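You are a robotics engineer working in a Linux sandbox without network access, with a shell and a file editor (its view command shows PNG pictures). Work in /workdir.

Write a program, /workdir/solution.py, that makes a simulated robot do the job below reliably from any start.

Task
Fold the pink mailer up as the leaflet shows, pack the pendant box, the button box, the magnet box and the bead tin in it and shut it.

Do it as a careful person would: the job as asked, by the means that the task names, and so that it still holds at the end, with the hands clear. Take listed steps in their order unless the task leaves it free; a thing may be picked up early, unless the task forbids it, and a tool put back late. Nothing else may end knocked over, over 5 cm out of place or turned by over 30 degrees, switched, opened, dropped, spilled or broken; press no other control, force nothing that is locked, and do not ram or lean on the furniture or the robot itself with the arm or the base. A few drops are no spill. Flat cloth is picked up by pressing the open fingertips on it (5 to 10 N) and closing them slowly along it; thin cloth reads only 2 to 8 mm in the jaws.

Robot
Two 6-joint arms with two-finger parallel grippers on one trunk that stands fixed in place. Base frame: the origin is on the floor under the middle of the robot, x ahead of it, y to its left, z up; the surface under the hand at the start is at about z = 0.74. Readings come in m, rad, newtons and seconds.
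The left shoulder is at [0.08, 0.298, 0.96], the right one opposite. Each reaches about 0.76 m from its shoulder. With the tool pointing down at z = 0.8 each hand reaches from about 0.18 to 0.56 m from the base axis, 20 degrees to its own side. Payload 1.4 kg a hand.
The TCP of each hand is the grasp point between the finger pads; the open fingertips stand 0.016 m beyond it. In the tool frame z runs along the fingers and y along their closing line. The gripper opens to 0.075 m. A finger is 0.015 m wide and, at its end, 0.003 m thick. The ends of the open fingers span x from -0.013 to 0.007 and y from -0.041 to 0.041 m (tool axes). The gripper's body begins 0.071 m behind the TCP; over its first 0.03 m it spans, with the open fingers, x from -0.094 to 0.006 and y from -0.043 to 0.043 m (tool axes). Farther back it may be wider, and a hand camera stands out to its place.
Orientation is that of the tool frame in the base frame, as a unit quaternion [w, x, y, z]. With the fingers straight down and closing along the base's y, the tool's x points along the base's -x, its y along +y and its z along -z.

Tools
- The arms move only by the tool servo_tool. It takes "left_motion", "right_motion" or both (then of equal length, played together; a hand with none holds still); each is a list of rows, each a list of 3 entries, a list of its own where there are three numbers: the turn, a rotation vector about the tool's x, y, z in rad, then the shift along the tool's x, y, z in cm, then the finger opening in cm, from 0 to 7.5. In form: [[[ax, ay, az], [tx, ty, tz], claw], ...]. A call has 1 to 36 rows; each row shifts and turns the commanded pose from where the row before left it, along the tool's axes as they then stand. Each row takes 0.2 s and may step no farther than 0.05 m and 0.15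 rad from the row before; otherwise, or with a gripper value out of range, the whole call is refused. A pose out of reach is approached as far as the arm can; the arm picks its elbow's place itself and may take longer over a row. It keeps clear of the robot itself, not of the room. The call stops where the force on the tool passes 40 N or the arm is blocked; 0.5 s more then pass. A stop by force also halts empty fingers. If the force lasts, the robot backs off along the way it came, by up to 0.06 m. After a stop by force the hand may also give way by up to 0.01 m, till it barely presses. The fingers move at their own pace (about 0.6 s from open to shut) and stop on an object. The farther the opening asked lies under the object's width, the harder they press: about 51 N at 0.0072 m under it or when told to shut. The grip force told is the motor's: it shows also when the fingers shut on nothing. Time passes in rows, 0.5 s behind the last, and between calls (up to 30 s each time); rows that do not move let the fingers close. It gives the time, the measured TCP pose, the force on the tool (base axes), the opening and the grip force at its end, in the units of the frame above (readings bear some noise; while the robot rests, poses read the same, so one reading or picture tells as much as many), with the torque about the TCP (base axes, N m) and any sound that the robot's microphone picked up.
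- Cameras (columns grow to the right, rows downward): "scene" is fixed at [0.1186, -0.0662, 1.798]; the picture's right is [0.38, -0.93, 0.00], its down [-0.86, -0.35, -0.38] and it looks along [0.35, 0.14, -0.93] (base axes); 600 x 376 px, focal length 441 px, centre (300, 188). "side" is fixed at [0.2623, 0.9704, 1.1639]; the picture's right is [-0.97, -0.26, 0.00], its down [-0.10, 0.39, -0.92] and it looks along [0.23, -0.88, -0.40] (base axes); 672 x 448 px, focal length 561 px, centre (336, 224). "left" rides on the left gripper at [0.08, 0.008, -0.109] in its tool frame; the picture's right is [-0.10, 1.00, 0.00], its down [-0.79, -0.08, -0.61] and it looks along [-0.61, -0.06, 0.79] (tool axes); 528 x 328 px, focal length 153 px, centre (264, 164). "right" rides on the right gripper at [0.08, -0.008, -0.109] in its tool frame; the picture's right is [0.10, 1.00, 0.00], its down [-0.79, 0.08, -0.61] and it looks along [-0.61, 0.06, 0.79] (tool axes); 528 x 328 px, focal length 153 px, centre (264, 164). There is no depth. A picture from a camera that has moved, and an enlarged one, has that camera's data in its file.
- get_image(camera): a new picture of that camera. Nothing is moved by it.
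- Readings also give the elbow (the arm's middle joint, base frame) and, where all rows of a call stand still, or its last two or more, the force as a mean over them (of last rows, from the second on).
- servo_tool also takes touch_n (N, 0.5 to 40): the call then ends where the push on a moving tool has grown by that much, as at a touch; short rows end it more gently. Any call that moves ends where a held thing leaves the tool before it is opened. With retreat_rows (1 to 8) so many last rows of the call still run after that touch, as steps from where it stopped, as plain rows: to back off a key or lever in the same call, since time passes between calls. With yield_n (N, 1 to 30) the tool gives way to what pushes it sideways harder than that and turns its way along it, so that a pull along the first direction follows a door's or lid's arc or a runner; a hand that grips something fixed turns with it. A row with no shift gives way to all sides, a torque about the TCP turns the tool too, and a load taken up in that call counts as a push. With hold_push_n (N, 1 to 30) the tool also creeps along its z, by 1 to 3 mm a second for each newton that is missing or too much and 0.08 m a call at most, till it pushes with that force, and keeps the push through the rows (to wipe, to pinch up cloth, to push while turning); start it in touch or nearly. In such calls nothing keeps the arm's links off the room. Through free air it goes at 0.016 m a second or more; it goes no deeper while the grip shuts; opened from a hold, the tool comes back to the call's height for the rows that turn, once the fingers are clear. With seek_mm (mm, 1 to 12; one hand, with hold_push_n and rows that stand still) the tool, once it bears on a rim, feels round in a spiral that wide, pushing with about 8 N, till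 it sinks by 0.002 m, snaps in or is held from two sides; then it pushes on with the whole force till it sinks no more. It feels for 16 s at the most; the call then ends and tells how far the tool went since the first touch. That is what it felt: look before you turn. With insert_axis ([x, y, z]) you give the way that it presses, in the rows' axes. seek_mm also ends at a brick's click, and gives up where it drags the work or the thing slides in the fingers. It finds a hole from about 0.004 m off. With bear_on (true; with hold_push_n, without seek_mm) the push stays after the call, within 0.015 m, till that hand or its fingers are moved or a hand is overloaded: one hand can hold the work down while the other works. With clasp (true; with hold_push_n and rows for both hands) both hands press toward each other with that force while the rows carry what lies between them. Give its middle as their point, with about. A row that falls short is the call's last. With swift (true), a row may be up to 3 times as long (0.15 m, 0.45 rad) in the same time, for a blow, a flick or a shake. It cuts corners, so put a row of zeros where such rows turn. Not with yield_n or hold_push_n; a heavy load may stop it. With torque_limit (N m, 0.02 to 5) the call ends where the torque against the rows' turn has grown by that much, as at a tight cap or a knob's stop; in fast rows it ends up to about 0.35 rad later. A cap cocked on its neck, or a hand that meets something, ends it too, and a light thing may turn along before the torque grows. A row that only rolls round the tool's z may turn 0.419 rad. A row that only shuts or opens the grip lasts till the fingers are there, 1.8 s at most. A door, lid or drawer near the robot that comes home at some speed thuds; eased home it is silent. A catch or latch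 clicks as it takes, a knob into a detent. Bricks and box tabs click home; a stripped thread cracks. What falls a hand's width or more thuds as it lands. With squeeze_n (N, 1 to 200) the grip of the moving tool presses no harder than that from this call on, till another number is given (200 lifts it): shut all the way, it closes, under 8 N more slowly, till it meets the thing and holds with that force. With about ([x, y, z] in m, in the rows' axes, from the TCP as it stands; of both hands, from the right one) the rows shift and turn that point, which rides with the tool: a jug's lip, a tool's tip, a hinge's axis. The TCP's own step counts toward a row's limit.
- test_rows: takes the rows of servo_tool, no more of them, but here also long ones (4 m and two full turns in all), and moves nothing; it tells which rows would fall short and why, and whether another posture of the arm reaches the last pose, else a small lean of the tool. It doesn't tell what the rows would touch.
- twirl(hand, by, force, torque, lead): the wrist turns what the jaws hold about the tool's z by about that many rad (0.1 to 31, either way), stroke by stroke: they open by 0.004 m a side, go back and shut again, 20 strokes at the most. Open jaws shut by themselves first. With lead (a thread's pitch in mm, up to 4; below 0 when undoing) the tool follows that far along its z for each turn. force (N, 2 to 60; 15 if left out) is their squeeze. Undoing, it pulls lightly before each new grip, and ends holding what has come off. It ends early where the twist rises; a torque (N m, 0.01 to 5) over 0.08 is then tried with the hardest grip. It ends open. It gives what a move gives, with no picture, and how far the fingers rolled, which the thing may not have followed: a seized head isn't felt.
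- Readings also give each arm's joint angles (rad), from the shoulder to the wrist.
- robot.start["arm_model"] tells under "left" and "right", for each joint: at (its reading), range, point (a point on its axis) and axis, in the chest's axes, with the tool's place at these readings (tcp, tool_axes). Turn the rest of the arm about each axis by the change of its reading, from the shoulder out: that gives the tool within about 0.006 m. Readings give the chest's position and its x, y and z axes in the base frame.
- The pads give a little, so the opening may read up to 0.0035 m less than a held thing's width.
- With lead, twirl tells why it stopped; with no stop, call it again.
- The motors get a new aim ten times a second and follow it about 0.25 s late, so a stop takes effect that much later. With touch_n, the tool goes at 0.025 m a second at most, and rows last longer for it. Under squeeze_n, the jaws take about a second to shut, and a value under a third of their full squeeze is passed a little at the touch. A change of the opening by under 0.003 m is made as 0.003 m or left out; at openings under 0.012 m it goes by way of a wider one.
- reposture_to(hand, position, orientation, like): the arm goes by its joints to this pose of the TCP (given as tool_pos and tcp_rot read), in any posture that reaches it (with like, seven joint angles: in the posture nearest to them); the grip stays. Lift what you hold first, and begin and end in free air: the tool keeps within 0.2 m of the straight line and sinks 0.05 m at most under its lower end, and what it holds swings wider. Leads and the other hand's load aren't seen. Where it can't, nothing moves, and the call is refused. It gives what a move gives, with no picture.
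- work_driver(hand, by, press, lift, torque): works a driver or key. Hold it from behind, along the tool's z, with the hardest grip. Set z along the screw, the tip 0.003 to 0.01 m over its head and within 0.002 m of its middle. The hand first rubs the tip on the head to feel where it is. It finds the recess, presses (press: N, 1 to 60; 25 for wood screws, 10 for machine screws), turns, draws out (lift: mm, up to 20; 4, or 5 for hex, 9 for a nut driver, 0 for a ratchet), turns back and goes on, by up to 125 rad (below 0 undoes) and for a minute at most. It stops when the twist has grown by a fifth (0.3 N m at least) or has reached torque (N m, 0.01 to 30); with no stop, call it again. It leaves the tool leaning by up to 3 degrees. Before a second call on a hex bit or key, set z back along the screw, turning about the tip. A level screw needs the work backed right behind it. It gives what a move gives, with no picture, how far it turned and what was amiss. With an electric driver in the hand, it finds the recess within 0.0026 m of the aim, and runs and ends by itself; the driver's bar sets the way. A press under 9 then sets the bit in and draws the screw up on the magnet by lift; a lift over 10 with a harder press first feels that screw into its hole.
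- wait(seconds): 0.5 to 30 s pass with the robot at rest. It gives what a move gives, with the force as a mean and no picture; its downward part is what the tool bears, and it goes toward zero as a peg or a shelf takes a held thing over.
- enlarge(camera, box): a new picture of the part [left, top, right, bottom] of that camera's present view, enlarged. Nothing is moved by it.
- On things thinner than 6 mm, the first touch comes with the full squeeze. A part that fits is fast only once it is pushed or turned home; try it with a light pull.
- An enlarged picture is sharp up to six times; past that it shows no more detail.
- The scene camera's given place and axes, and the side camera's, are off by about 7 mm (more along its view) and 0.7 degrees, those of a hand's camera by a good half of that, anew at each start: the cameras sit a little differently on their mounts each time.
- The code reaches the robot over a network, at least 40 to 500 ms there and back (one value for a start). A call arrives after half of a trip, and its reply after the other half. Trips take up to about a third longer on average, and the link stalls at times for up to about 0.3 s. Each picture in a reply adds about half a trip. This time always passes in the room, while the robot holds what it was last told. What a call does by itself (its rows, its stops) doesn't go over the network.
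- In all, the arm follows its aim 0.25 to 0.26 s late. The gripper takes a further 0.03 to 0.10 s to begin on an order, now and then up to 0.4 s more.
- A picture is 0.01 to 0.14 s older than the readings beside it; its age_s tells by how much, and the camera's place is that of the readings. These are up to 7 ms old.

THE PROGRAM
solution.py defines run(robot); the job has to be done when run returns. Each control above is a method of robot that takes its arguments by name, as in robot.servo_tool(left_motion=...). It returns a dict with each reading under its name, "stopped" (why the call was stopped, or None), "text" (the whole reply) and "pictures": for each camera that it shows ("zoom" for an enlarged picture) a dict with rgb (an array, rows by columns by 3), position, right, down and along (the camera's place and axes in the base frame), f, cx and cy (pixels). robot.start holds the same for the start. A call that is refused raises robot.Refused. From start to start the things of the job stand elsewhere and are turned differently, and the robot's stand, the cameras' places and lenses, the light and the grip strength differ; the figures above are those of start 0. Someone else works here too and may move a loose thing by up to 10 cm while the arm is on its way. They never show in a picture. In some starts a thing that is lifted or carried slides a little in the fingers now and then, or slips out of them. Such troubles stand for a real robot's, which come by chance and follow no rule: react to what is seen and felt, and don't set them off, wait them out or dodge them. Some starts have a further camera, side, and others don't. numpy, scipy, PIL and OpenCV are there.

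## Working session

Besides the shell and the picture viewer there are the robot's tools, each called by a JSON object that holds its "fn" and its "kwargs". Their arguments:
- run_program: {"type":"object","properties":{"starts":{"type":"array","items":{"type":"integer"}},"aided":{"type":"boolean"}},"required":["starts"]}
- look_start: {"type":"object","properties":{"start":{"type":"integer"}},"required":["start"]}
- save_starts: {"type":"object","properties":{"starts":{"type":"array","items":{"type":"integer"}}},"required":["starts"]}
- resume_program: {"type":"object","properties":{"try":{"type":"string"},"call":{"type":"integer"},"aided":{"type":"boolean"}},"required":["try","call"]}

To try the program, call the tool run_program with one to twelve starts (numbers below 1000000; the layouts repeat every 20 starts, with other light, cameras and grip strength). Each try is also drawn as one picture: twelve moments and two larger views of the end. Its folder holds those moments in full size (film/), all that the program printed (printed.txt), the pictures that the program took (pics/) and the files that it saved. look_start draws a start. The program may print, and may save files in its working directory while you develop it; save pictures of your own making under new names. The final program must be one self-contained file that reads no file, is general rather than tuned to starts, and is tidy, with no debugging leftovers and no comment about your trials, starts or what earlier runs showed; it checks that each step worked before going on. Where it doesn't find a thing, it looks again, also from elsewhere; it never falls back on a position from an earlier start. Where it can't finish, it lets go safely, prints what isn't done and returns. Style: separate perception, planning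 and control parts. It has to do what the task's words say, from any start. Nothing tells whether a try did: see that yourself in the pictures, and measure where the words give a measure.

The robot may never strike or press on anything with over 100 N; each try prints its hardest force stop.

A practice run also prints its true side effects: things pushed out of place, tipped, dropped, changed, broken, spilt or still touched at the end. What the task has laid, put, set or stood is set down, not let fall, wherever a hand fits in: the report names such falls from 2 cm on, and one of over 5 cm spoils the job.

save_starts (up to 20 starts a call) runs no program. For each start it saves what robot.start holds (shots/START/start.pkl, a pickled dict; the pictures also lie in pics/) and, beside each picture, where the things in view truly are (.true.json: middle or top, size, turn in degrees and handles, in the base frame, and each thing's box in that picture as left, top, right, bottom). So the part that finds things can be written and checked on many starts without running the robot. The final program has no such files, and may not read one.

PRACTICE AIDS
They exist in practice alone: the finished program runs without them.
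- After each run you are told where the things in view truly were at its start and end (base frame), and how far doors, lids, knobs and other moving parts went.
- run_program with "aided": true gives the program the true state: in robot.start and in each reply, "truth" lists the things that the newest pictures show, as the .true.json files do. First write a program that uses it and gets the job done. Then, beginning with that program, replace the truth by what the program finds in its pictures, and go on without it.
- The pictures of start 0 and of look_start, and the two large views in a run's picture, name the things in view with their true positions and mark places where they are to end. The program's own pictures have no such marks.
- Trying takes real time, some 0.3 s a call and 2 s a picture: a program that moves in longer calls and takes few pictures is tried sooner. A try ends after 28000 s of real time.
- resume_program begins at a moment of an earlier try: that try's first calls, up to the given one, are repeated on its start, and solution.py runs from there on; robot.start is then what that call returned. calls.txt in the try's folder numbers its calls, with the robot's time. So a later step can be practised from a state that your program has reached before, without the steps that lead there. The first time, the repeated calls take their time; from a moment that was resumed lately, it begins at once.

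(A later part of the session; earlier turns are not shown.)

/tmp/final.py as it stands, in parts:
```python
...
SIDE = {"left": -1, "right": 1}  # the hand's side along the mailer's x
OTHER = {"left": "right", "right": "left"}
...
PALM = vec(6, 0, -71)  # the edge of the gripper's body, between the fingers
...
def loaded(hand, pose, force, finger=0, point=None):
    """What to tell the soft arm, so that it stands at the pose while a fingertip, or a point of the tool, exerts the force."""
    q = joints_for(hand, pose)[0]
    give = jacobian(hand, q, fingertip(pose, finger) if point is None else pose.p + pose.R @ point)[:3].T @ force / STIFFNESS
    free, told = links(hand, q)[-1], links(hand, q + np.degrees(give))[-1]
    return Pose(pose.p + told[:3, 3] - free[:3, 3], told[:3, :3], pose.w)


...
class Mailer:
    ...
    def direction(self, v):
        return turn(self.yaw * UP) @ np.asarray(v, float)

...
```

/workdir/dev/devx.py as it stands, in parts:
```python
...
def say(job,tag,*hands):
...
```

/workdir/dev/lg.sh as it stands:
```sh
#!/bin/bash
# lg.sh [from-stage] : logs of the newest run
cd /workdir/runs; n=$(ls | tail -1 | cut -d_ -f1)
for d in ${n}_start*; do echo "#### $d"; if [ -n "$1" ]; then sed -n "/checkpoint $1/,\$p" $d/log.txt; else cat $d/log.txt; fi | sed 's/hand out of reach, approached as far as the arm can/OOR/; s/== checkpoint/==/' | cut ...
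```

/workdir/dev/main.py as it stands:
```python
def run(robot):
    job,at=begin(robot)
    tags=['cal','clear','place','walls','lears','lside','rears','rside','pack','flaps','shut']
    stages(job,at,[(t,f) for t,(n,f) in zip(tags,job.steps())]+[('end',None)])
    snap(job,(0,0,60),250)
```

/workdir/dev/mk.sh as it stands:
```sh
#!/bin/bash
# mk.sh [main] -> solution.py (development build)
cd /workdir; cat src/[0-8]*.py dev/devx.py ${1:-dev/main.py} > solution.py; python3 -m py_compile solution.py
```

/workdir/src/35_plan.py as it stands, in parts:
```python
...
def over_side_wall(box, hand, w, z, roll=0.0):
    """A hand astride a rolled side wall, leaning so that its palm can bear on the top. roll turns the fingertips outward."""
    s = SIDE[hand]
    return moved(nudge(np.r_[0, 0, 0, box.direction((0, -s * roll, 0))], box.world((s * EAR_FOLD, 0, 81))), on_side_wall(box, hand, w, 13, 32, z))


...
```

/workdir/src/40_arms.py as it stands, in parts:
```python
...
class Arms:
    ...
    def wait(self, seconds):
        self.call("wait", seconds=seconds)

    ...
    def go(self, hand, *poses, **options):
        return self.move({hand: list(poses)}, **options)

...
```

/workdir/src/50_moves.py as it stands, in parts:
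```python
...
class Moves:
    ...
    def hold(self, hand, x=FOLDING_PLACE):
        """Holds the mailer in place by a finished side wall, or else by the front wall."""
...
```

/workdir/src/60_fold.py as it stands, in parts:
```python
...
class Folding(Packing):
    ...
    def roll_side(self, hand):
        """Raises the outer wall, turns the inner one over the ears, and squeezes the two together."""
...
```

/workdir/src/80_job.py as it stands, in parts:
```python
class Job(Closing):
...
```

{"fn": "resume_program", "kwargs": {"try": "runs/075_start51", "call": 406, "aided": true}}

```text
start 51: the program ran to its end; ended at 754 s after 46 calls; force stops 0; side effects: order box right inner is still touched; order box left side is still touched; order box left inner is still touched; order box lid is still touched; order box right roll is still touched; picture: runs/076_start51/film.png
truly, at the start (base frame, m): pink mailer middle [0.252, 0.054, 0.741], turned -68.0 degrees; pendant box middle [0.299, 0.359, 0.748], turned -22.0 degrees; pink mailer inside top [0.255, 0.056, 0.743], turned -68.0 degrees; button box middle [0.454, 0.33, 0.748], turned 1.0 degrees; magnet box middle [0.379, -0.221, 0.748], turned 41.0 degrees; bead tin middle [0.541, -0.109, 0.748], turned -10.0 degrees; pink mailer left lid wing middle [0.379, 0.213, 0.741], turned to 0.0 degrees (shut 90.0, open 0.0); pink mailer right outer wall middle [0.297, -0.059, 0.741], turned to -0.0 degrees (shut 90.0, open 0.0); pink mailer left back ear middle [0.296, 0.183, 0.741], turned to 0.0 degrees (shut 90.0, open 0.0); pink mailer right front ear middle [0.207, -0.074, 0.741], turned to -0.0 degrees (shut 90.0, open 0.0); pink mailer right wall top middle [0.312, -0.098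, 0.741], turned to 0.0 degrees (shut 90.0, open 0.0); pink mailer right inner wall middle [0.327, -0.136, 0.741], turned to 0.0 degrees (shut 90.0, open 0.0); pink mailer right back ear middle [0.372, -0.008, 0.741], turned to 0.0 degrees (shut 90.0, open 0.0); pink mailer front wall middle [0.168, 0.021, 0.741], turned to -0.0 degrees (shut 90.0, open 0.0); pink mailer lid middle [0.417, 0.12, 0.741], turned to -0.0 degrees (shut 90.0, open 0.0); pink mailer back wall middle [0.335, 0.088, 0.741], turned to -0.0 degrees (shut 90.0, open 0.0)
truly, at the end (base frame, m): pink mailer middle [0.428, 0.013, 0.743], turned -89.0 degrees; pendant box middle [0.416, 0.428, 0.748], turned -16.0 degrees; pink mailer inside top [0.432, 0.013, 0.744], turned -89.0 degrees; button box middle [0.492, 0.376, 0.748], turned 5.0 degrees; magnet box middle [0.432, -0.382, 0.748], turned 15.0 degrees; bead tin middle [0.535, -0.397, 0.748], turned -43.0 degrees; pink mailer left outer wall middle [0.426, 0.095, 0.783], turned to 90.0 degrees (shut 90.0, open 0.0); pink mailer left inner wall middle [0.426, 0.089, 0.783], turned to 87.7 degrees (shut 90.0, open 0.0); pink mailer right outer wall middle [0.429, -0.071, 0.78], turned to 89.7 degrees (shut 90.0, open 0.0); pink mailer right inner wall middle [0.429, -0.062, 0.783], turned to 104.4 degrees (shut 90.0, open 0.0); pink mailer right back ear middle [0.459, -0.067, 0.779], turned to 89.5 degrees (shut 90.0, open 0.0); pink mailer left front ear middle [0.396, 0.092, 0.782], turned to 89.5 degrees (shut 90.0, open 0.0); pink mailer left back ear middle [0.456, 0.093, 0.782], turned to 89.5 degrees (shut 90.0, open 0.0); pink mailer right front ear middle [0.4, -0.069, 0.779], turned to 89.5 degrees (shut 90.0, open 0.0); pink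 mailer left wall top middle [0.426, 0.091, 0.821], turned to 92.7 degrees (shut 90.0, open 0.0); pink mailer right wall top middle [0.429, -0.069, 0.82], turned to 70.8 degrees (shut 90.0, open 0.0)
truly, parts that move: pink mailer left lid wing turns from 90 (shut) to 0 (open) degrees: 0 at the start, 0 to 1.5 on the way, 0.2 at the end; pink mailer right outer wall turns from 90 (shut) to 0 (open) degrees: -0 at the start, -0.6 to 90.4 on the way, 89.7 at the end; pink mailer left back ear turns from 90 (shut) to 0 (open) degrees: 0 at the start, -50.7 to 156.8 on the way, 89.5 at the end; pink mailer right front ear turns from 90 (shut) to 0 (open) degrees: -0 at the start, -39.8 to 157.4 on the way, 89.5 at the end; pink mailer right wall top turns from 90 (shut) to 0 (open) degrees: 0 at the start, -0.8 to 79.7 on the way, 70.8 at the end; pink mailer right inner wall turns from 90 (shut) to 0 (open) degrees: 0 at the start, 0 to 138.2 on the way, 104.4 at the end; pink mailer right back ear turns from 90 (shut) to 0 (open) degrees: 0 at the start, -50.7 to 162.9 on the way, 89.5 at the end; pink mailer front wall turns from 90 (shut) to 0 (open) degrees: -0 at the start, -0 to 151.6 on the way, 89.2 at the end
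```

```bash
cd /workdir && cat > dev/pl.sh <<'EOF'
#!/bin/bash
/workdir/dev/lg.sh | sed 's/; the commanded.*//; s/ told [^ ]*//; s/^[0-9]* t[0-9]* press //; s/, /,/g' | cut -c1-150 | sed -n '/rolled/,$p' | grep -v "left the tool"
EOF
chmod +x dev/pl.sh; dev/pl.sh
```

```text
412 t706 rolled |r 74,17,30 lag 1,-5,-5 F 1,-1,6 w15 att -1.2,33,0 palm 76,-34,101 |l -76,6,35 lag 8,3,4 F -3,2,0 w9 |box -3,2,3 +2 t1 | RI=125 RBE=90
in (20,0,2,2,16) |r 75,18,24 lag 1,-4,-2 F 2,-3,6 w15 att 0.6,33,0 palm 75,-33,94 |box -2,2,3 +2 t1 | RT=50
touch (15,2,2,2,16) |r 76,18,21 lag 1,-5,-6 F 0,-2,14 w14 att 0.6,33,0 palm 75,-33,91 |box -2,2,3 +2 t1 | RI=122 RT=53
open (15,2,6,2,22) |r 71,18,21 lag -6,-2,-3 F 3,-3,10 w21 att 0.2,34,0 palm 71,-33,91 |box -1,2,3 +2 t1 | RI=111 RT=59
a (12,2,6,2,22) |r 72,18,20 lag -6,-2,-5 F 3,-3,14 w20 att 0.3,34,-0 palm 71,-34,90 |box -1,2,3 +2 t1 | RI=108 RT=62
b (9,2,6,2,22) |r 72,19,18 lag -7,-3,-7 F 2,-5,18 w20 att 0.7,34,-0 palm 71,-33,88 |box -2,2,3 +2 t1 | RI=95 RFE=89 RT=76
c (9,8,6,2,22) |r 73,18,17 lag -3,-9,-11 F 5,-5,25 w20 att 0.8,34,-0 palm 72,-33,88 |box -2,2,3 +2 t1 | 
in (20,0,2,2,16) |r 76,17,21 lag 0,-2,0 F 0,1,-1 w16 att 0.8,33,-0 palm 75,-34,92 |box -2,1,3 +2 t1 | RI=110 RT=65
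touch (15,2,2,2,16) |r 77,16,19 lag 1,-4,-5 F -2,0,10 w16 att 1.0,33,-0 palm 76,-34,90 |box -1,1,3 +2 t1 | RI=105 RT=70
open (15,2,0,2,22) |r 76,17,19 lag 8,-6,-6 F -3,0,8 w22 att 0.4,33,-0 palm 75,-34,90 |box -1,1,3 +2 t1 | RI=100
a (12,2,0,2,22) |r 76,18,18 lag 7,-7,-8 F -1,-5,14 w22 att 0.6,33,-0 palm 75,-33,89 |box -1,1,3 +2 t1 | RT=72
b (9,2,0,2,22) |r 76,17,18 lag 7,-7,-11 F -2,-6,18 w22 att 0.6,33,-0 palm 75,-33,88 |box -1,1,3 +2 t1 | RI=94 RT=76
c (9,8,0,2,22) |r 77,17,16 lag 11,-13,-14 F -2,-6,25 w22 att 0.9,33,-0 palm 76,-33,87 |box -1,2,3 +2 t1 | RI=91 LT=93 RT=79
in (20,0,2,2,16) |r 76,16,21 lag 0,-2,1 F -1,2,0 w15 att 0.7,33,0 palm 75,-34,91 |box -1,2,3 +2 t1 | RI=106 RT=70
touch (15,2,2,2,16) |r 76,16,19 lag 1,-4,-4 F 3,-2,10 w15 att 0.8,33,0 palm 75,-34,90 |box -1,1,3 +2 t1 | 
open (15,2,-3,2,22) |r 77,18,19 lag 15,-10,-8 F -6,0,9 w22 att 0.7,33,-0 palm 76,-33,90 |box -1,2,3 +2 t1 | 
a (12,2,-3,2,22) |r 77,18,19 lag 15,-10,-10 F -3,-2,13 w22 att 0.7,33,-0 palm 76,-33,89 |box -1,2,3 +2 t1 | RI=105
b (9,2,-3,2,22) |r 78,18,18 lag 15,-10,-13 F -2,-5,21 w22 att 0.7,33,-0 palm 77,-33,88 |box -1,2,3 +2 t1 | RT=72
c (9,8,-3,2,22) |r 78,17,17 lag 18,-15,-17 F -1,-4,26 w22 att 1.0,33,-0 palm 77,-34,87 |box -1,2,3 +2 t1 | 
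in (20,0,2,2,16) |r 76,17,21 lag 0,-2,0 F -1,0,0 w16 att 0.9,33,0 palm 75,-34,92 |box -1,2,3 +2 t1 | RI=106 RT=69
touch (15,2,2,2,16) |r 77,17,19 lag 0,-4,-4 F 2,-3,9 w16 att 1.0,33,-0 palm 76,-34,90 |box -1,2,3 +2 t1 | RI=104 RT=71
open (15,2,10,2,22) |r 68,17,20 lag -15,2,1 F 5,-1,5 w22 att -0.6,34,-0 palm 69,-34,90 |box -3,2,3 +2 t1 | RI=94 RT=75
a (12,2,10,2,22) |r 68,17,19 lag -15,2,-1 F 4,-3,13 w22 att -0.4,34,-0 palm 69,-34,89 |box -3,2,3 +2 t1 | RI=92 RT=78
b (9,2,10,2,22) |r 68,18,18 lag -14,1,-3 F 6,-3,20 w22 att -0.3,34,-0 palm 68,-34,88 |box -4,2,3 +2 t1 | 
c (9,8,10,2,22) |r 68,18,17 lag -11,-5,-8 F 6,-7,22 w21 att -0.6,34,-0 palm 69,-34,88 |box -4,2,3 +2 t1 | RI=90 RT=80
in (20,0,2,2,16) |r 74,17,21 lag 2,-2,1 F 0,0,0 w15 att 0.5,33,0 palm 74,-34,91 |box -4,2,3 +2 t1 | RI=107 RT=69
touch (15,2,2,2,16) |r 74,16,19 lag 3,-4,-5 F 1,-2,10 w15 att 0.5,33,0 palm 73,-35,90 |box -4,2,3 +2 t1 | 
open (15,2,3,2,22) |r 71,17,19 lag 3,-3,-4 F 1,-1,7 w22 att -0.1,33,0 palm 71,-34,90 |box -4,2,3 +2 t1 | RI=94 RT=76
a (12,2,3,2,22) |r 71,17,18 lag 3,-3,-6 F 0,-2,11 w22 att -0.0,33,0 palm 71,-34,89 |box -4,2,3 +2 t1 | RI=91 RT=79
b (9,2,3,2,22) |r 71,17,18 lag 3,-3,-8 F 2,-4,17 w22 att -0.1,33,0 palm 71,-34,88 |box -4,2,3 +2 t1 | 
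c (9,8,3,2,22) |r 73,17,17 lag 6,-10,-13 F 2,-3,26 w22 att 0.1,33,0 palm 73,-34,87 |box -4,2,3 +2 t1 | 
FAILURE Exception('done') [('build_side',1910),('attempt',2184),('attempt',1308),('lock_side',2233)]
```

```bash
cd /workdir && cat > dev/exp1.py <<'EOF'
def lock_side(self, hand):
    self.hold(OTHER[hand])
    arms, box, s = self.arms, self.box, SIDE[hand]
    def pressing(z, force, drag, roll, w):
        return loaded(hand, over_side_wall(box, hand, w, z, roll), box.direction((-s * drag, 0, -force)), point=PALM)
    arms.heard = ""
    self.roll_side(hand)
    self.busy.add(hand)
    def do(tag, *a, **k):
        arms.go(hand, pressing(*a), speed=40, may_stop=True, **k); say(self, "press %s %s" % (tag, a), hand)
    do("touch", 16, 2, 2, 2, 16)
    do("open", 15, 2, 6, 2, 27)
    do("b", 9, 2, 6, 2, 27)
    do("c", 9, 8, 6, 2, 27)
    arms.wait(2)
    do("up", 21, 0, 3, 2, 27)
    do("in", 20, 0, 0, 6, 16)
    do("sq", 20, 0, 0, 6, 0, squeeze_n=3)
    arms.wait(0.5)
    for z,f in ((15,2),(12,2),(9,2),(9,8),(9,14)):
        do("p", z, f, 1, 6, 0)
        if "click" in arms.heard: break
    raise Exception("done")
Job.lock_side=lock_side
EOF
cat dev/exp1.py dev/main.py > /tmp/m.py; dev/mk.sh /tmp/m.py
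```

```text
(no output)
```

{"fn": "resume_program", "kwargs": {"try": "runs/075_start51", "call": 406, "aided": true}}

```text
start 51: the program ran to its end; ended at 727 s after 21 calls; force stops 0; side effects: order box right side is still touched; order box right inner is still touched; order box left side is still touched; order box left inner is still touched; order box lid is still touched; order box right roll is still touched; picture: runs/077_start51/film.png
truly, at the start (base frame, m): pink mailer middle [0.252, 0.054, 0.741], turned -68.0 degrees; pendant box middle [0.299, 0.359, 0.748], turned -22.0 degrees; pink mailer inside top [0.255, 0.056, 0.743], turned -68.0 degrees; button box middle [0.454, 0.33, 0.748], turned 1.0 degrees; magnet box middle [0.379, -0.221, 0.748], turned 41.0 degrees; bead tin middle [0.541, -0.109, 0.748], turned -10.0 degrees; pink mailer left lid wing middle [0.379, 0.213, 0.741], turned to 0.0 degrees (shut 90.0, open 0.0); pink mailer right outer wall middle [0.297, -0.059, 0.741], turned to -0.0 degrees (shut 90.0, open 0.0); pink mailer left back ear middle [0.296, 0.183, 0.741], turned to 0.0 degrees (shut 90.0, open 0.0); pink mailer right front ear middle [0.207, -0.074, 0.741], turned to -0.0 degrees (shut 90.0, open 0.0); pink mailer right wall top middle [0.312, -0.098, 0.741], turned to 0.0 degrees (shut 90.0, open 0.0); pink mailer right inner wall middle [0.327, -0.136, 0.741], turned to 0.0 degrees (shut 90.0, open 0.0); pink mailer right back ear middle [0.372, -0.008, 0.741], turned to 0.0 degrees (shut 90.0, open 0.0); pink mailer front wall middle [0.168, 0.021, 0.741], turned to -0.0 degrees (shut 90.0, open 0.0); pink mailer lid middle [0.417, 0.12, 0.741], turned to -0.0 degrees (shut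 90.0, open 0.0); pink mailer back wall middle [0.335, 0.088, 0.741], turned to -0.0 degrees (shut 90.0, open 0.0)
truly, at the end (base frame, m): pink mailer middle [0.426, 0.012, 0.742], turned -89.0 degrees; pendant box middle [0.416, 0.428, 0.748], turned -16.0 degrees; pink mailer inside top [0.43, 0.012, 0.744], turned -89.0 degrees; button box middle [0.492, 0.376, 0.748], turned 5.0 degrees; magnet box middle [0.432, -0.382, 0.748], turned 15.0 degrees; bead tin middle [0.535, -0.397, 0.748], turned -43.0 degrees; pink mailer left outer wall middle [0.425, 0.094, 0.782], turned to 90.2 degrees (shut 90.0, open 0.0); pink mailer left inner wall middle [0.425, 0.088, 0.782], turned to 87.6 degrees (shut 90.0, open 0.0); pink mailer right outer wall middle [0.427, -0.072, 0.78], turned to 90.3 degrees (shut 90.0, open 0.0); pink mailer right inner wall middle [0.427, -0.065, 0.783], turned to 111.9 degrees (shut 90.0, open 0.0); pink mailer right back ear middle [0.457, -0.068, 0.779], turned to 89.9 degrees (shut 90.0, open 0.0); pink mailer left front ear middle [0.395, 0.091, 0.781], turned to 89.8 degrees (shut 90.0, open 0.0); pink mailer right front ear middle [0.398, -0.069, 0.779], turned to 89.9 degrees (shut 90.0, open 0.0); pink mailer left wall top middle [0.425, 0.09, 0.82], turned to 92.8 degrees (shut 90.0, open 0.0); pink mailer right wall top middle [0.427, -0.069, 0.82], turned to 68.1 degrees (shut 90.0, open 0.0); pink mailer back wall middle [0.479, 0.012, 0.781], turned to 87.4 degrees (shut 90.0, open 0.0)
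truly, parts that move: pink mailer left lid wing turns from 90 (shut) to 0 (open) degrees: 0 at the start, 0 to 0.2 on the way, 0.2 at the end; pink mailer right outer wall turns from 90 (shut) to 0 (open) degrees: -0 at the start, -0 to 90.4 on the way, 90.3 at the end; pink mailer left back ear turns from 90 (shut) to 0 (open) degrees: 0 at the start, 0 to 89.9 on the way, 89.8 at the end; pink mailer right front ear turns from 90 (shut) to 0 (open) degrees: -0 at the start, -0 to 91.5 on the way, 89.9 at the end; pink mailer right wall top turns from 90 (shut) to 0 (open) degrees: 0 at the start, -0.8 to 87.5 on the way, 68.1 at the end; pink mailer right inner wall turns from 90 (shut) to 0 (open) degrees: 0 at the start, 0 to 138.3 on the way, 111.9 at the end; pink mailer right back ear turns from 90 (shut) to 0 (open) degrees: 0 at the start, 0 to 94.7 on the way, 89.9 at the end; pink mailer front wall turns from 90 (shut) to 0 (open) degrees: -0 at the start, -0 to 89.2 on the way, 88.8 at the end
```

```bash
cd /workdir && dev/pl.sh
```

```text
412 t706 rolled |r 75,17,29 lag 0,-6,-4 F 2,-2,7 w15 att -1.1,34,0 palm 76,-35,99 |l -76,6,35 lag 7,2,4 F -2,2,-2 w9 |box -2,2,3 +2 t1 | RI=125 RBE=90
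touch (16,2,2,2,16) |r 76,17,20 lag 1,-5,-5 F 3,-4,12 w14 att 0.5,33,0 palm 75,-34,91 |box -1,1,3 +2 t1 | RI=120 RT=56
open (15,2,6,2,27) |r 70,18,21 lag -5,-2,-3 F 3,-5,12 w25 att -0.2,33,0 palm 71,-34,91 |box -1,2,3 +2 t1 | RI=109 RFE=90 LT=93
b (9,2,6,2,27) |r 71,18,17 lag -6,-2,-6 F 3,-5,18 w25 att 0.3,33,0 palm 71,-33,88 |box -1,1,3 +2 t1 | RI=86 RT=81
c (9,8,6,2,27) |r 70,19,17 lag -1,-9,-11 F 1,-3,24 w28 att 0.2,34,-0 palm 70,-33,87 |box -1,1,3 +2 t1 | RI=81 RT=86
up (21,0,3,2,27) |r 75,16,21 lag -2,0,2 F 1,-1,0 w25 att 0.7,33,-0 palm 74,-35,92 |box 2,-1,3 +1 t1 | RI=96 RT=71
in (20,0,0,6,16) |r 84,14,21 lag 2,-1,-1 F 1,-3,2 w15 att 5.0,32,0 palm 78,-36,93 |box 3,-1,3 +1 t1 | RI=110 RT=69
sq (20,0,0,6,0) |r 79,13,20 lag 7,0,0 F 1,0,4 w9 att 3.4,32,-0 palm 75,-36,92 |box -1,-2,3 +2 t1 | RI=113 RT=67
p (15,2,1,6,0) |r 77,14,19 lag 7,-2,-5 F 6,-5,14 w9 att 3.2,32,-0 palm 73,-35,91 |box -3,-1,3 +2 t1 | 
p (12,2,1,6,0) |r 77,14,18 lag 8,-2,-7 F 6,-6,18 w9 att 3.1,32,0 palm 73,-35,90 |box -3,0,3 +2 t1 | 
p (9,2,1,6,0) |r 77,14,17 lag 9,-2,-9 F 6,-8,24 w10 att 3.2,32,-0 palm 73,-35,89 |box -4,0,3 +2 t1 | 
p (9,8,1,6,0) |r 77,13,16 lag 11,-7,-13 F 4,-5,27 w9 att 3.2,32,0 palm 73,-36,88 |box -4,0,3 +2 t1 | 
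p (9,14,1,6,0) |r 79,13,13 lag 13,-12,-14 F 3,-3,29 w9 att 3.4,32,0 palm 75,-37,84 |box -4,0,2 +2 t1 | 
FAILURE Exception('done') [('build_side',1910),('attempt',2184),('attempt',1308),('lock_side',2237)]
```

```bash
cd /workdir && ls && wc -l src/*.py && cat dev/stop dev/from && cat dev/mk.sh && cat dev/main.py
```

```text
__pycache__
dev
log.txt
pics
runs
shots
solution.py
src
start0
    10 src/00_head.py
   279 src/10_geometry.py
   379 src/20_vision.py
    76 src/25_table.py
    94 src/30_eyes.py
   290 src/35_plan.py
   127 src/40_arms.py
   166 src/50_moves.py
   169 src/55_pack.py
   326 src/60_fold.py
   100 src/70_close.py
    61 src/80_job.py
    15 src/90_run.py
  2092 total
pack
075
#!/bin/bash
# mk.sh [main] -> solution.py (development build)
cd /workdir; cat src/[0-8]*.py dev/devx.py ${1:-dev/main.py} > solution.py; python3 -m py_compile solution.py
def run(robot):
    job,at=begin(robot)
    tags=['cal','clear','place','walls','lears','lside','rears','rside','pack','flaps','shut']
    stages(job,at,[(t,f) for t,(n,f) in zip(tags,job.steps())]+[('end',None)])
    snap(job,(0,0,60),250)
```

```bash
cd /workdir && cat src/60_fold.py
```

```text
BACK_PLACE, FRONT_PLACE = 345.0, 445.0  # how far ahead the blank lies while that wall is raised


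class Folding(Packing):
    """Steps 1 to 5 of the leaflet."""

    def crease_side(self, hand, push=8.0, w=50.0):
        """Lifts the flat inner wall by the friction of one finger's pad against its edge, and so creases its fold."""
        arms, s, radius, edge = self.arms, SIDE[hand], 77.5, INNER_EDGE - 4
        finger, y = -s, -22 * s
        if hand == "left":
            self.place_blank()
            self.pin("right", 20, 22, 16, 0, (-4, 0, -26))
        else:
            self.bring_to(FRONT_PLACE)
            self.pin("left", -15, -12, 18, 20, (4, 0, -26))

        def at(out, up, inward=0.0, upward=0.0, lean=10.0):
            forward = np.interp(up, (45, 70), (0, 16)) if hand == "right" else 0  # clear of the raised lid
            pose = self.box.tool((s * out, y, up), (-s * tan(lean), tan(forward), -1), FRONTWARD, w, finger)
            return self.exerting(hand, pose, (-s * inward, 0, upward), finger)

        arms.go(hand, at(INNER_EDGE + 10, 100), at(INNER_EDGE + 10, 10))
        table = 0.0
        for _ in range(4):
            arms.go(hand, at(INNER_EDGE + 9, table), at(INNER_EDGE + 9, table, 0, -7), speed=50)
            table += (arms.force(hand)[2] - 8) / 3
            say(self, "table %.1f" % table, (hand, finger))
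            if arms.force(hand)[2] > 5:
                break
        arms.go(hand, at(INNER_EDGE + 7, table, 2, -2), at(edge, table, 3, -3), at(edge, table, push, -4), speed=50)
        say(self, "edge", (hand, finger))

        def lifted(a):
            """From 40 degrees on, the finger may slip down behind the wall."""
            along, across = np.interp(a, (0, 15, 35, 45, 60, 95), (push, 14, 14, 8, 3, 0)), 1.8 * min(1, a / 20)
            r = np.interp(a, (38, 55, 95), (radius, 73, 70))
            return at(edge - radius + r * cos(a) + np.interp(a, (40, 95), (0, 7)), table + r * sin(a),
                      along * cos(a) + across * sin(a), across * cos(a) - along * sin(a), np.interp(a, (0, 25, 36, 55, 95), (10, 2, 2, 20, 24)))

        arms.go(hand, at(edge, table, push, -2), *[lifted(a) for a in (2, 5, 10, 20, 30)], speed=70)
        say(self, "lift 30", (hand, finger))
        if np.linalg.norm(arms.force(hand)) < 5:
            raise Failure("the finger slipped off the edge of the %s wall" % hand)
        for a in (42, 52, 62, 72, 80, 88, 95):
            arms.go(hand, lifted(a - 5), lifted(a), speed=60)
            say(self, "lift %d" % a, (hand, finger))
            if s * self.box.local(arms.tip(hand, finger))[0] < 184 and np.linalg.norm(arms.force(hand)) > 4:
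                break  # still on the edge, and so the wall is upright sooner
        arms.wait(2)
        say(self, "creased", (hand, finger))
        arms.go(hand, at(225, 70, lean=24), at(245, 85, lean=22), at(255, 130, lean=20))
        self.lift_off(OTHER[hand])
        self.box.folds[hand + " inner"] = 38

    def carry(self, x):
        """Moves the blank by the left hand's hold on its inner wall."""
        self.box = in_place(self.box, x)
        self.arms.go("left", on_handle(self.box), speed=100)
        self.arms.settle("left", on_handle(self.box), rounds=1)
        say(self, "carried", "left")

    def bring_to(self, x):
        if not is_near(self.box, in_place(self.box, x), 20, 6):
            self.grip("left", on_handle(self.box))
            self.carry(x)
            self.let_go("left")
            self.look()

    def crease_wall(self, wall):
        self.grip("left", on_handle(self.box))
        self.carry(FRONT_PLACE if wall == "front" else self.first_place().origin[0])
        self.crease_by_ear(wall, 66)
        if wall == "back":
            self.carry(BACK_PLACE)
        self.let_go("left")

    def crease_by_ear(self, wall, goal, bend=45.0, slope=17.0):
        """The left hand lifts the blank, so that the right one can pinch an ear and turn the wall up by it."""
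        arms, box = self.arms, self.box
        ready = offset(box, on_ear(box, wall, 0, bend, 50, 6), (6, 0, 0))
        aside = offset(box, ready, (50, 0, 8))
        arms.move({"left": [on_handle(box), on_handle(box, 0, slope)], "right": [shifted(aside, 110 * UP), shifted(aside, 60 * UP)]})
        tipped(self, slope)
        arms.go("right", aside, ready, speed=100)
        say(self, "astride", "left", "right")
        moving(self, wall)
        tipped(self, 0)
        arms.move({"left": [on_handle(box)], "right": [on_ear(box, wall, 0, bend, 50, 2)]}, speed=120)
        self.busy.add("right")
        arms.go("right", *[on_ear(box, wall, 0, bend, w, 2) for w in (40, 30, 20, 10)], on_ear(box, wall, 0, bend), squeeze_n=FULL_SQUEEZE)
        arms.wait(0.5)
        self.check_grip("right")
        say(self, "ear held", "left", "right")
        arms.go("right", *[shifted(on_ear(box, wall, a, bend), -UP) for a in np.linspace(0, goal, 9)[1:]], speed=100)
        arms.wait(3)
        say(self, wall + " creased", "left", "right")
        rest = (goal - 15) * 0.62
        arms.go("right", on_ear(box, wall, rest + 15, bend), on_ear(box, wall, rest + 4, bend - 12), speed=100)
        self.let_go("right", depth=38)
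        box.folds.update({wall: rest - 3, f"right {wall} ear": 0.7 * (bend - 15)})
        moving(self)

    def overfold(self, wall, pose_at, goal, force):
        """The right hand presses a wall down toward the base, harder while it stands too high, till the fold has taken a set."""
        arms, side = self.arms, 1 if wall == "back" else -1
        pressing = self.exerting("right", pose_at(goal), force * vec(0, -0.3 * side, -1))
        arms.go("right", self.exerting("right", pose_at(141), force / 2 * vec(0, -0.5 * side, -1)), pressing, speed=40)
        for _ in range(6):
            high = height_over_wall(self.box, wall, goal, arms.tip("right")) - 4.5
            say(self, "high %.0f" % high, "right")
            arms.go("right", shifted(pressing, -np.clip(1.5 * high, -4, 10) * UP), speed=40)
        arms.wait(2)
        say(self, "dwelt", "right", "left")

    def lean_lid(self, hand, goal, way):
        """Turns the upright back wall to an angle by a wing of its lid: forward (way 1) or back (way -1)."""
        arms, box, s = self.arms, self.box, SIDE[hand]
        ready = against_wing(box, hand, box.folds["back"] - 10 * way, way)
        arms.go(hand, offset(box, ready, (s * 60, 0, 10)), ready)
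        moving(self, "back")
        arms.go(hand, against_wing(box, hand, goal, way), speed=60)
        say(self, "leant", hand)
        arms.go(hand, ready, offset(box, ready, (s * 60, 0, 10)))
        box.folds["back"] = min(goal, 91)
        moving(self)

    def raise_back(self):
        self.bring_to(BACK_PLACE)
        arms, box, start = self.arms, self.box, self.box.folds["back"]

        def at(a):
            return behind_back_wall(box, a)

        self.pin("left", -145, 0, 28)
        under = at(start - 8)
        arms.go("right", offset(box, under, (150, -60, 50)), offset(box, under, (120, 0, 0)), under)
        moving(self, "back")
        angles = [start + 5] + [a for a in (45, 60, 70, 80, 90, 100, 110, 118, 125, 132) if a > start + 10]
        arms.go("right", *[self.exerting("right", at(a), np.interp(a, (100, 132), (1.3, 4)) * vec(0, -sin(a), cos(a))) for a in angles], speed=120)
        say(self, "back 132", "right")
        self.overfold("back", at, 154, 11)
        arms.go("right", *[at(a) for a in (132, 125, 118, 105, 90, 75)], offset(box, at(75), (170, 0, 0)))
        box.folds.update({"back": 91, "left back ear": -22, "right back ear": -22})
        moving(self)
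        self.lift_off("left")

    def tilt_back(self):
        """Leans the lid back, out of the wrists' way."""
        self.pin("left", -145, 0, 28)
        self.lean_lid("right", 81, -1)
        self.lift_off("left")

    def raise_front(self):
        self.bring_to(FRONT_PLACE)
        arms, box, start = self.arms, self.box, self.box.folds["front"]

        def at(a):
            return before_front_wall(box, a)

        self.pin("left", -145, 0, 28)
        arms.go("right", offset(box, at(start), (0, -10, 100)), offset(box, at(start), (0, -18, 25)), offset(box, at(start), (0, -14, 0)))
        moving(self, "front")
        angles = [start] + [a for a in (45, 58, 70, 80, 90, 105, 120, 132) if a > start + 5]
        arms.go("right", *[self.exerting("right", at(a), 4 * vec(0, sin(a), cos(a))) for a in angles], speed=80)
        say(self, "front 132", "right")
        self.overfold("front", at, 155, 10)
        arms.go("right", *[at(a) for a in (130, 110, 90, 75)], offset(box, at(75), (0, -10, 80)))
        box.folds.update({"front": 87, "left front ear": -12, "right front ear": -8})
        moving(self)
        self.lift_off("left")

    def push_round(self, hand, pose_at, start, goal, dwell):
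        """Takes a fingertip along an arc against a fold, harder if it lags, and stays at its end while the fold takes a set."""
        arms, force = self.arms, 2.0
        angles = np.linspace(start, goal, 2 + int(abs(goal - start) / 26))

        def along(a):
            return unit(fingertip(pose_at(a + 1)) - fingertip(pose_at(a)))

        self.track()
        for first, last in zip(angles, angles[1:]):
            arms.go(hand, *[loaded(hand, pose_at(a), force * along(a)) for a in ((first + last) / 2, last)], speed=70)
            self.track()
            force = np.clip(force + 0.15 * (fingertip(pose_at(last)) - arms.tip(hand)) @ along(last), 1, 6)
            say(self, "pushed to %d f%.1f" % (last, force), hand)
        arms.settle(hand, pose_at(goal))
        arms.wait(dwell)
        say(self, "dwelt", hand, OTHER[hand])

    def start_back_ear(self, hand, goal=105.0):
        self.hold(OTHER[hand])
        arms, box, s = self.arms, self.box, SIDE[hand]
        start = box.folds[hand + " back ear"] - 8
        behind = under_wing(box, hand, start, 22)
        arms.go(hand, offset(box, behind, (s * 65, 0, 100)), offset(box, behind, (s * 60, 0, 20)), behind)
        moving(self, hand + " back ear")
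        self.push_round(hand, lambda a: under_wing(box, hand, a), start, goal, 2)
        clear = under_wing(box, hand, 45, 12)
        arms.go(hand, under_wing(box, hand, 75), clear, offset(box, clear, (s * 45, 0, 25)), offset(box, clear, (s * 60, -20, 80)))
        box.folds[hand + " back ear"] = 56
        moving(self)

    def fold_ear(self, hand, wall):
        self.hold(OTHER[hand])
        arms, box, ear = self.arms, self.box, f"{hand} {wall} ear"
        start = box.folds[ear]
        goal = (167 if wall == "back" else 150) + (4 if start > 72 else 0)
        ready = outside_ear(box, hand, wall, min(start, 80), 13)
        arms.go(hand, offset(box, backed(ready, 80), (0, 0, 30)), backed(ready, 70), ready)
        moving(self, ear)
        self.push_round(hand, lambda a: outside_ear(box, hand, wall, a), start, goal, 4)
        clear = outside_ear(box, hand, wall, 85, 10)
        arms.go(hand, *[outside_ear(box, hand, wall, a) for a in (130, 110, 95)], clear, backed(clear, 80), speed=120)
        box.folds[ear] = 93
        moving(self)

    def right_back_wall(self, hand):
        self.hold(OTHER[hand])
        self.lean_lid(hand, 88, 1)

    def crease_outer(self, hand, goal=78.0):
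        """Turns the outer wall up by the creased inner one."""
        self.hold(OTHER[hand])
        arms, box, s = self.arms, self.box, SIDE[hand]
        fold = box.folds[hand + " top"] + box.folds[hand + " inner"]
        self.grip(hand, on_inner(box, hand, box.folds[hand + " outer"], max(fold, 30)))
        moving(self, hand + " outer")
        angles = np.linspace(0, goal, 8)[1:]
        self.against_hold(hand, [on_inner(box, hand, a, 34 - a / 6) for a in angles], [1.5 * vec(-s * sin(a), 0, cos(a)) for a in angles], speed=120)
        arms.wait(3)
        say(self, "outer creased", hand, OTHER[hand])
        self.against_hold(hand, [on_inner(box, hand, a, 34 - a / 6) for a in (66, 55, 44)], (0, 0, 0), speed=120)
        self.let_go(hand, depth=35)
        say(self, "let go", hand)
        box.folds.update(with_side(box, hand, 37, 32).folds)
        moving(self)

    def roll_side(self, hand):
        """Raises the outer wall, turns the inner one over the ears, and squeezes the two together."""
        arms, box, s = self.arms, self.box, SIDE[hand]
        ready = offset(box, scooping(box, hand, 42), (s * 100, 0, 0))
        arms.go(hand, offset(box, ready, (0, 0, 60)), ready)
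        moving(self, hand + " outer")
        self.against_hold(hand, [scooping(box, hand, 42)], (-s * 1.5, 0, 0), -s, speed=100)
        say(self, "scoop", (hand, -s), OTHER[hand])
        self.against_hold(hand, [scooping(box, hand, a) for a in (52, 62, 72, 81, 90)], [(-s * f, 0, 0) for f in (2, 2.5, 3, 3.5, 4)], -s, speed=70)
        say(self, "scooped", (hand, -s), OTHER[hand])
        self.track()
        self.against_hold(hand, [squeezing(box, hand, fold) for fold in (95, 105, 120, 135, 150, 160)], (-s * 3, 0, 0), -s, speed=70)
        self.track()
        self.against_hold(hand, [over_side_wall(box, hand, w, z) for w, z in ((26, 27), (16, 24))], (-s * 1, 0, 0), speed=60)
        self.track()
        say(self, "rolled", hand, OTHER[hand])
        moving(self)

    def lock_side(self, hand):
        """Presses the rolled wall down with the palm. The hand is rolled, so that only its inner fingertip holds the tab over the slot."""
        self.hold(OTHER[hand])
        arms, box = self.arms, self.box

        def pressing(force, roll, w=0.0):
            return loaded(hand, over_side_wall(box, hand, w, 9, roll), -force * UP, point=PALM)

        if box.folds[hand + " outer"] < 80:
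            arms.heard = ""
            self.roll_side(hand)
        else:
            arms.go(hand, backed(over_side_wall(box, hand, 50, 30), 80), over_side_wall(box, hand, 50, 30))
        self.busy.add(hand)
        for roll in (10, 12, 7):
            arms.go(hand, over_side_wall(box, hand, 20, 18, roll), speed=40)
            arms.go(hand, over_side_wall(box, hand, 0, 18, roll), squeeze_n=3, may_stop=True)
            arms.wait(0.5)
            say(self, "closed", hand, OTHER[hand])
            for force in (2, 8, 14, 19, 23):
                stopped = arms.go(hand, pressing(force, roll), speed=40, may_stop=True)
                say(self, "press %s" % force, hand)
                if stopped or "click" in arms.heard or arms.force(hand)[2] > 32:
                    break
            arms.wait(1)
            clicked = "click" in arms.heard
            if clicked:
                arms.go(hand, pressing(force, 0, 12), pressing(20, 0, 12), speed=40, may_stop=True)
                arms.wait(3)
                say(self, "pressed home", hand)
            arms.go(hand, pressing(0, 0), over_side_wall(box, hand, 16, 13), speed=80, squeeze_n=FULL_SQUEEZE)
            arms.go(hand, over_side_wall(box, hand, 16, 22), speed=40)
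            say(self, "eased", hand)
            if clicked:
                box.folds.update({name: 90.0 for name in side_panels(hand)})
                self.locked += side_panels(hand)
                return
        raise Failure("the tab of the %s wall did not click home" % hand)

    def raise_walls(self):
        """The front and back walls. The inner walls are creased first, since the hands hold the blank by them."""
        self.achieve("left inner", 25, 20, self.crease_side, "left")
        self.achieve("back", 20, 18, self.crease_wall, "back")
        self.achieve("back", 87, 80, self.raise_back)
        if self.box.folds["back"] > 85:
            self.attempt(self.tilt_back)
            self.look("back")
        self.achieve("front", 20, 18, self.crease_wall, "front")
        self.achieve("right inner", 25, 20, self.crease_side, "right")
        self.achieve("front", 80, 76, self.raise_front)

    def fold_ears(self, hand):
        self.achieve(hand + " back ear", 35, 30, self.start_back_ear, hand)
        self.achieve(hand + " back ear", 88, 75, self.fold_ear, hand, "back")
        self.achieve(hand + " front ear", 84, 75, self.fold_ear, hand, "front")

    def build_side(self, hand):
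        for _ in range(3):
            self.achieve(hand + " outer", 28, 24, self.crease_outer, hand)
            if not self.locked:
                self.achieve("back", 85, 78, self.right_back_wall, hand)
            if self.attempt(self.lock_side, hand):
                self.let_go(hand, depth=55)
                self.look()
                return
            self.box.folds.update({hand + " outer": 51, hand + " top": 38, hand + " inner": 71})
            self.look(hand + " outer", hand + " inner")
        raise Failure("could not lock the %s wall" % hand)
```

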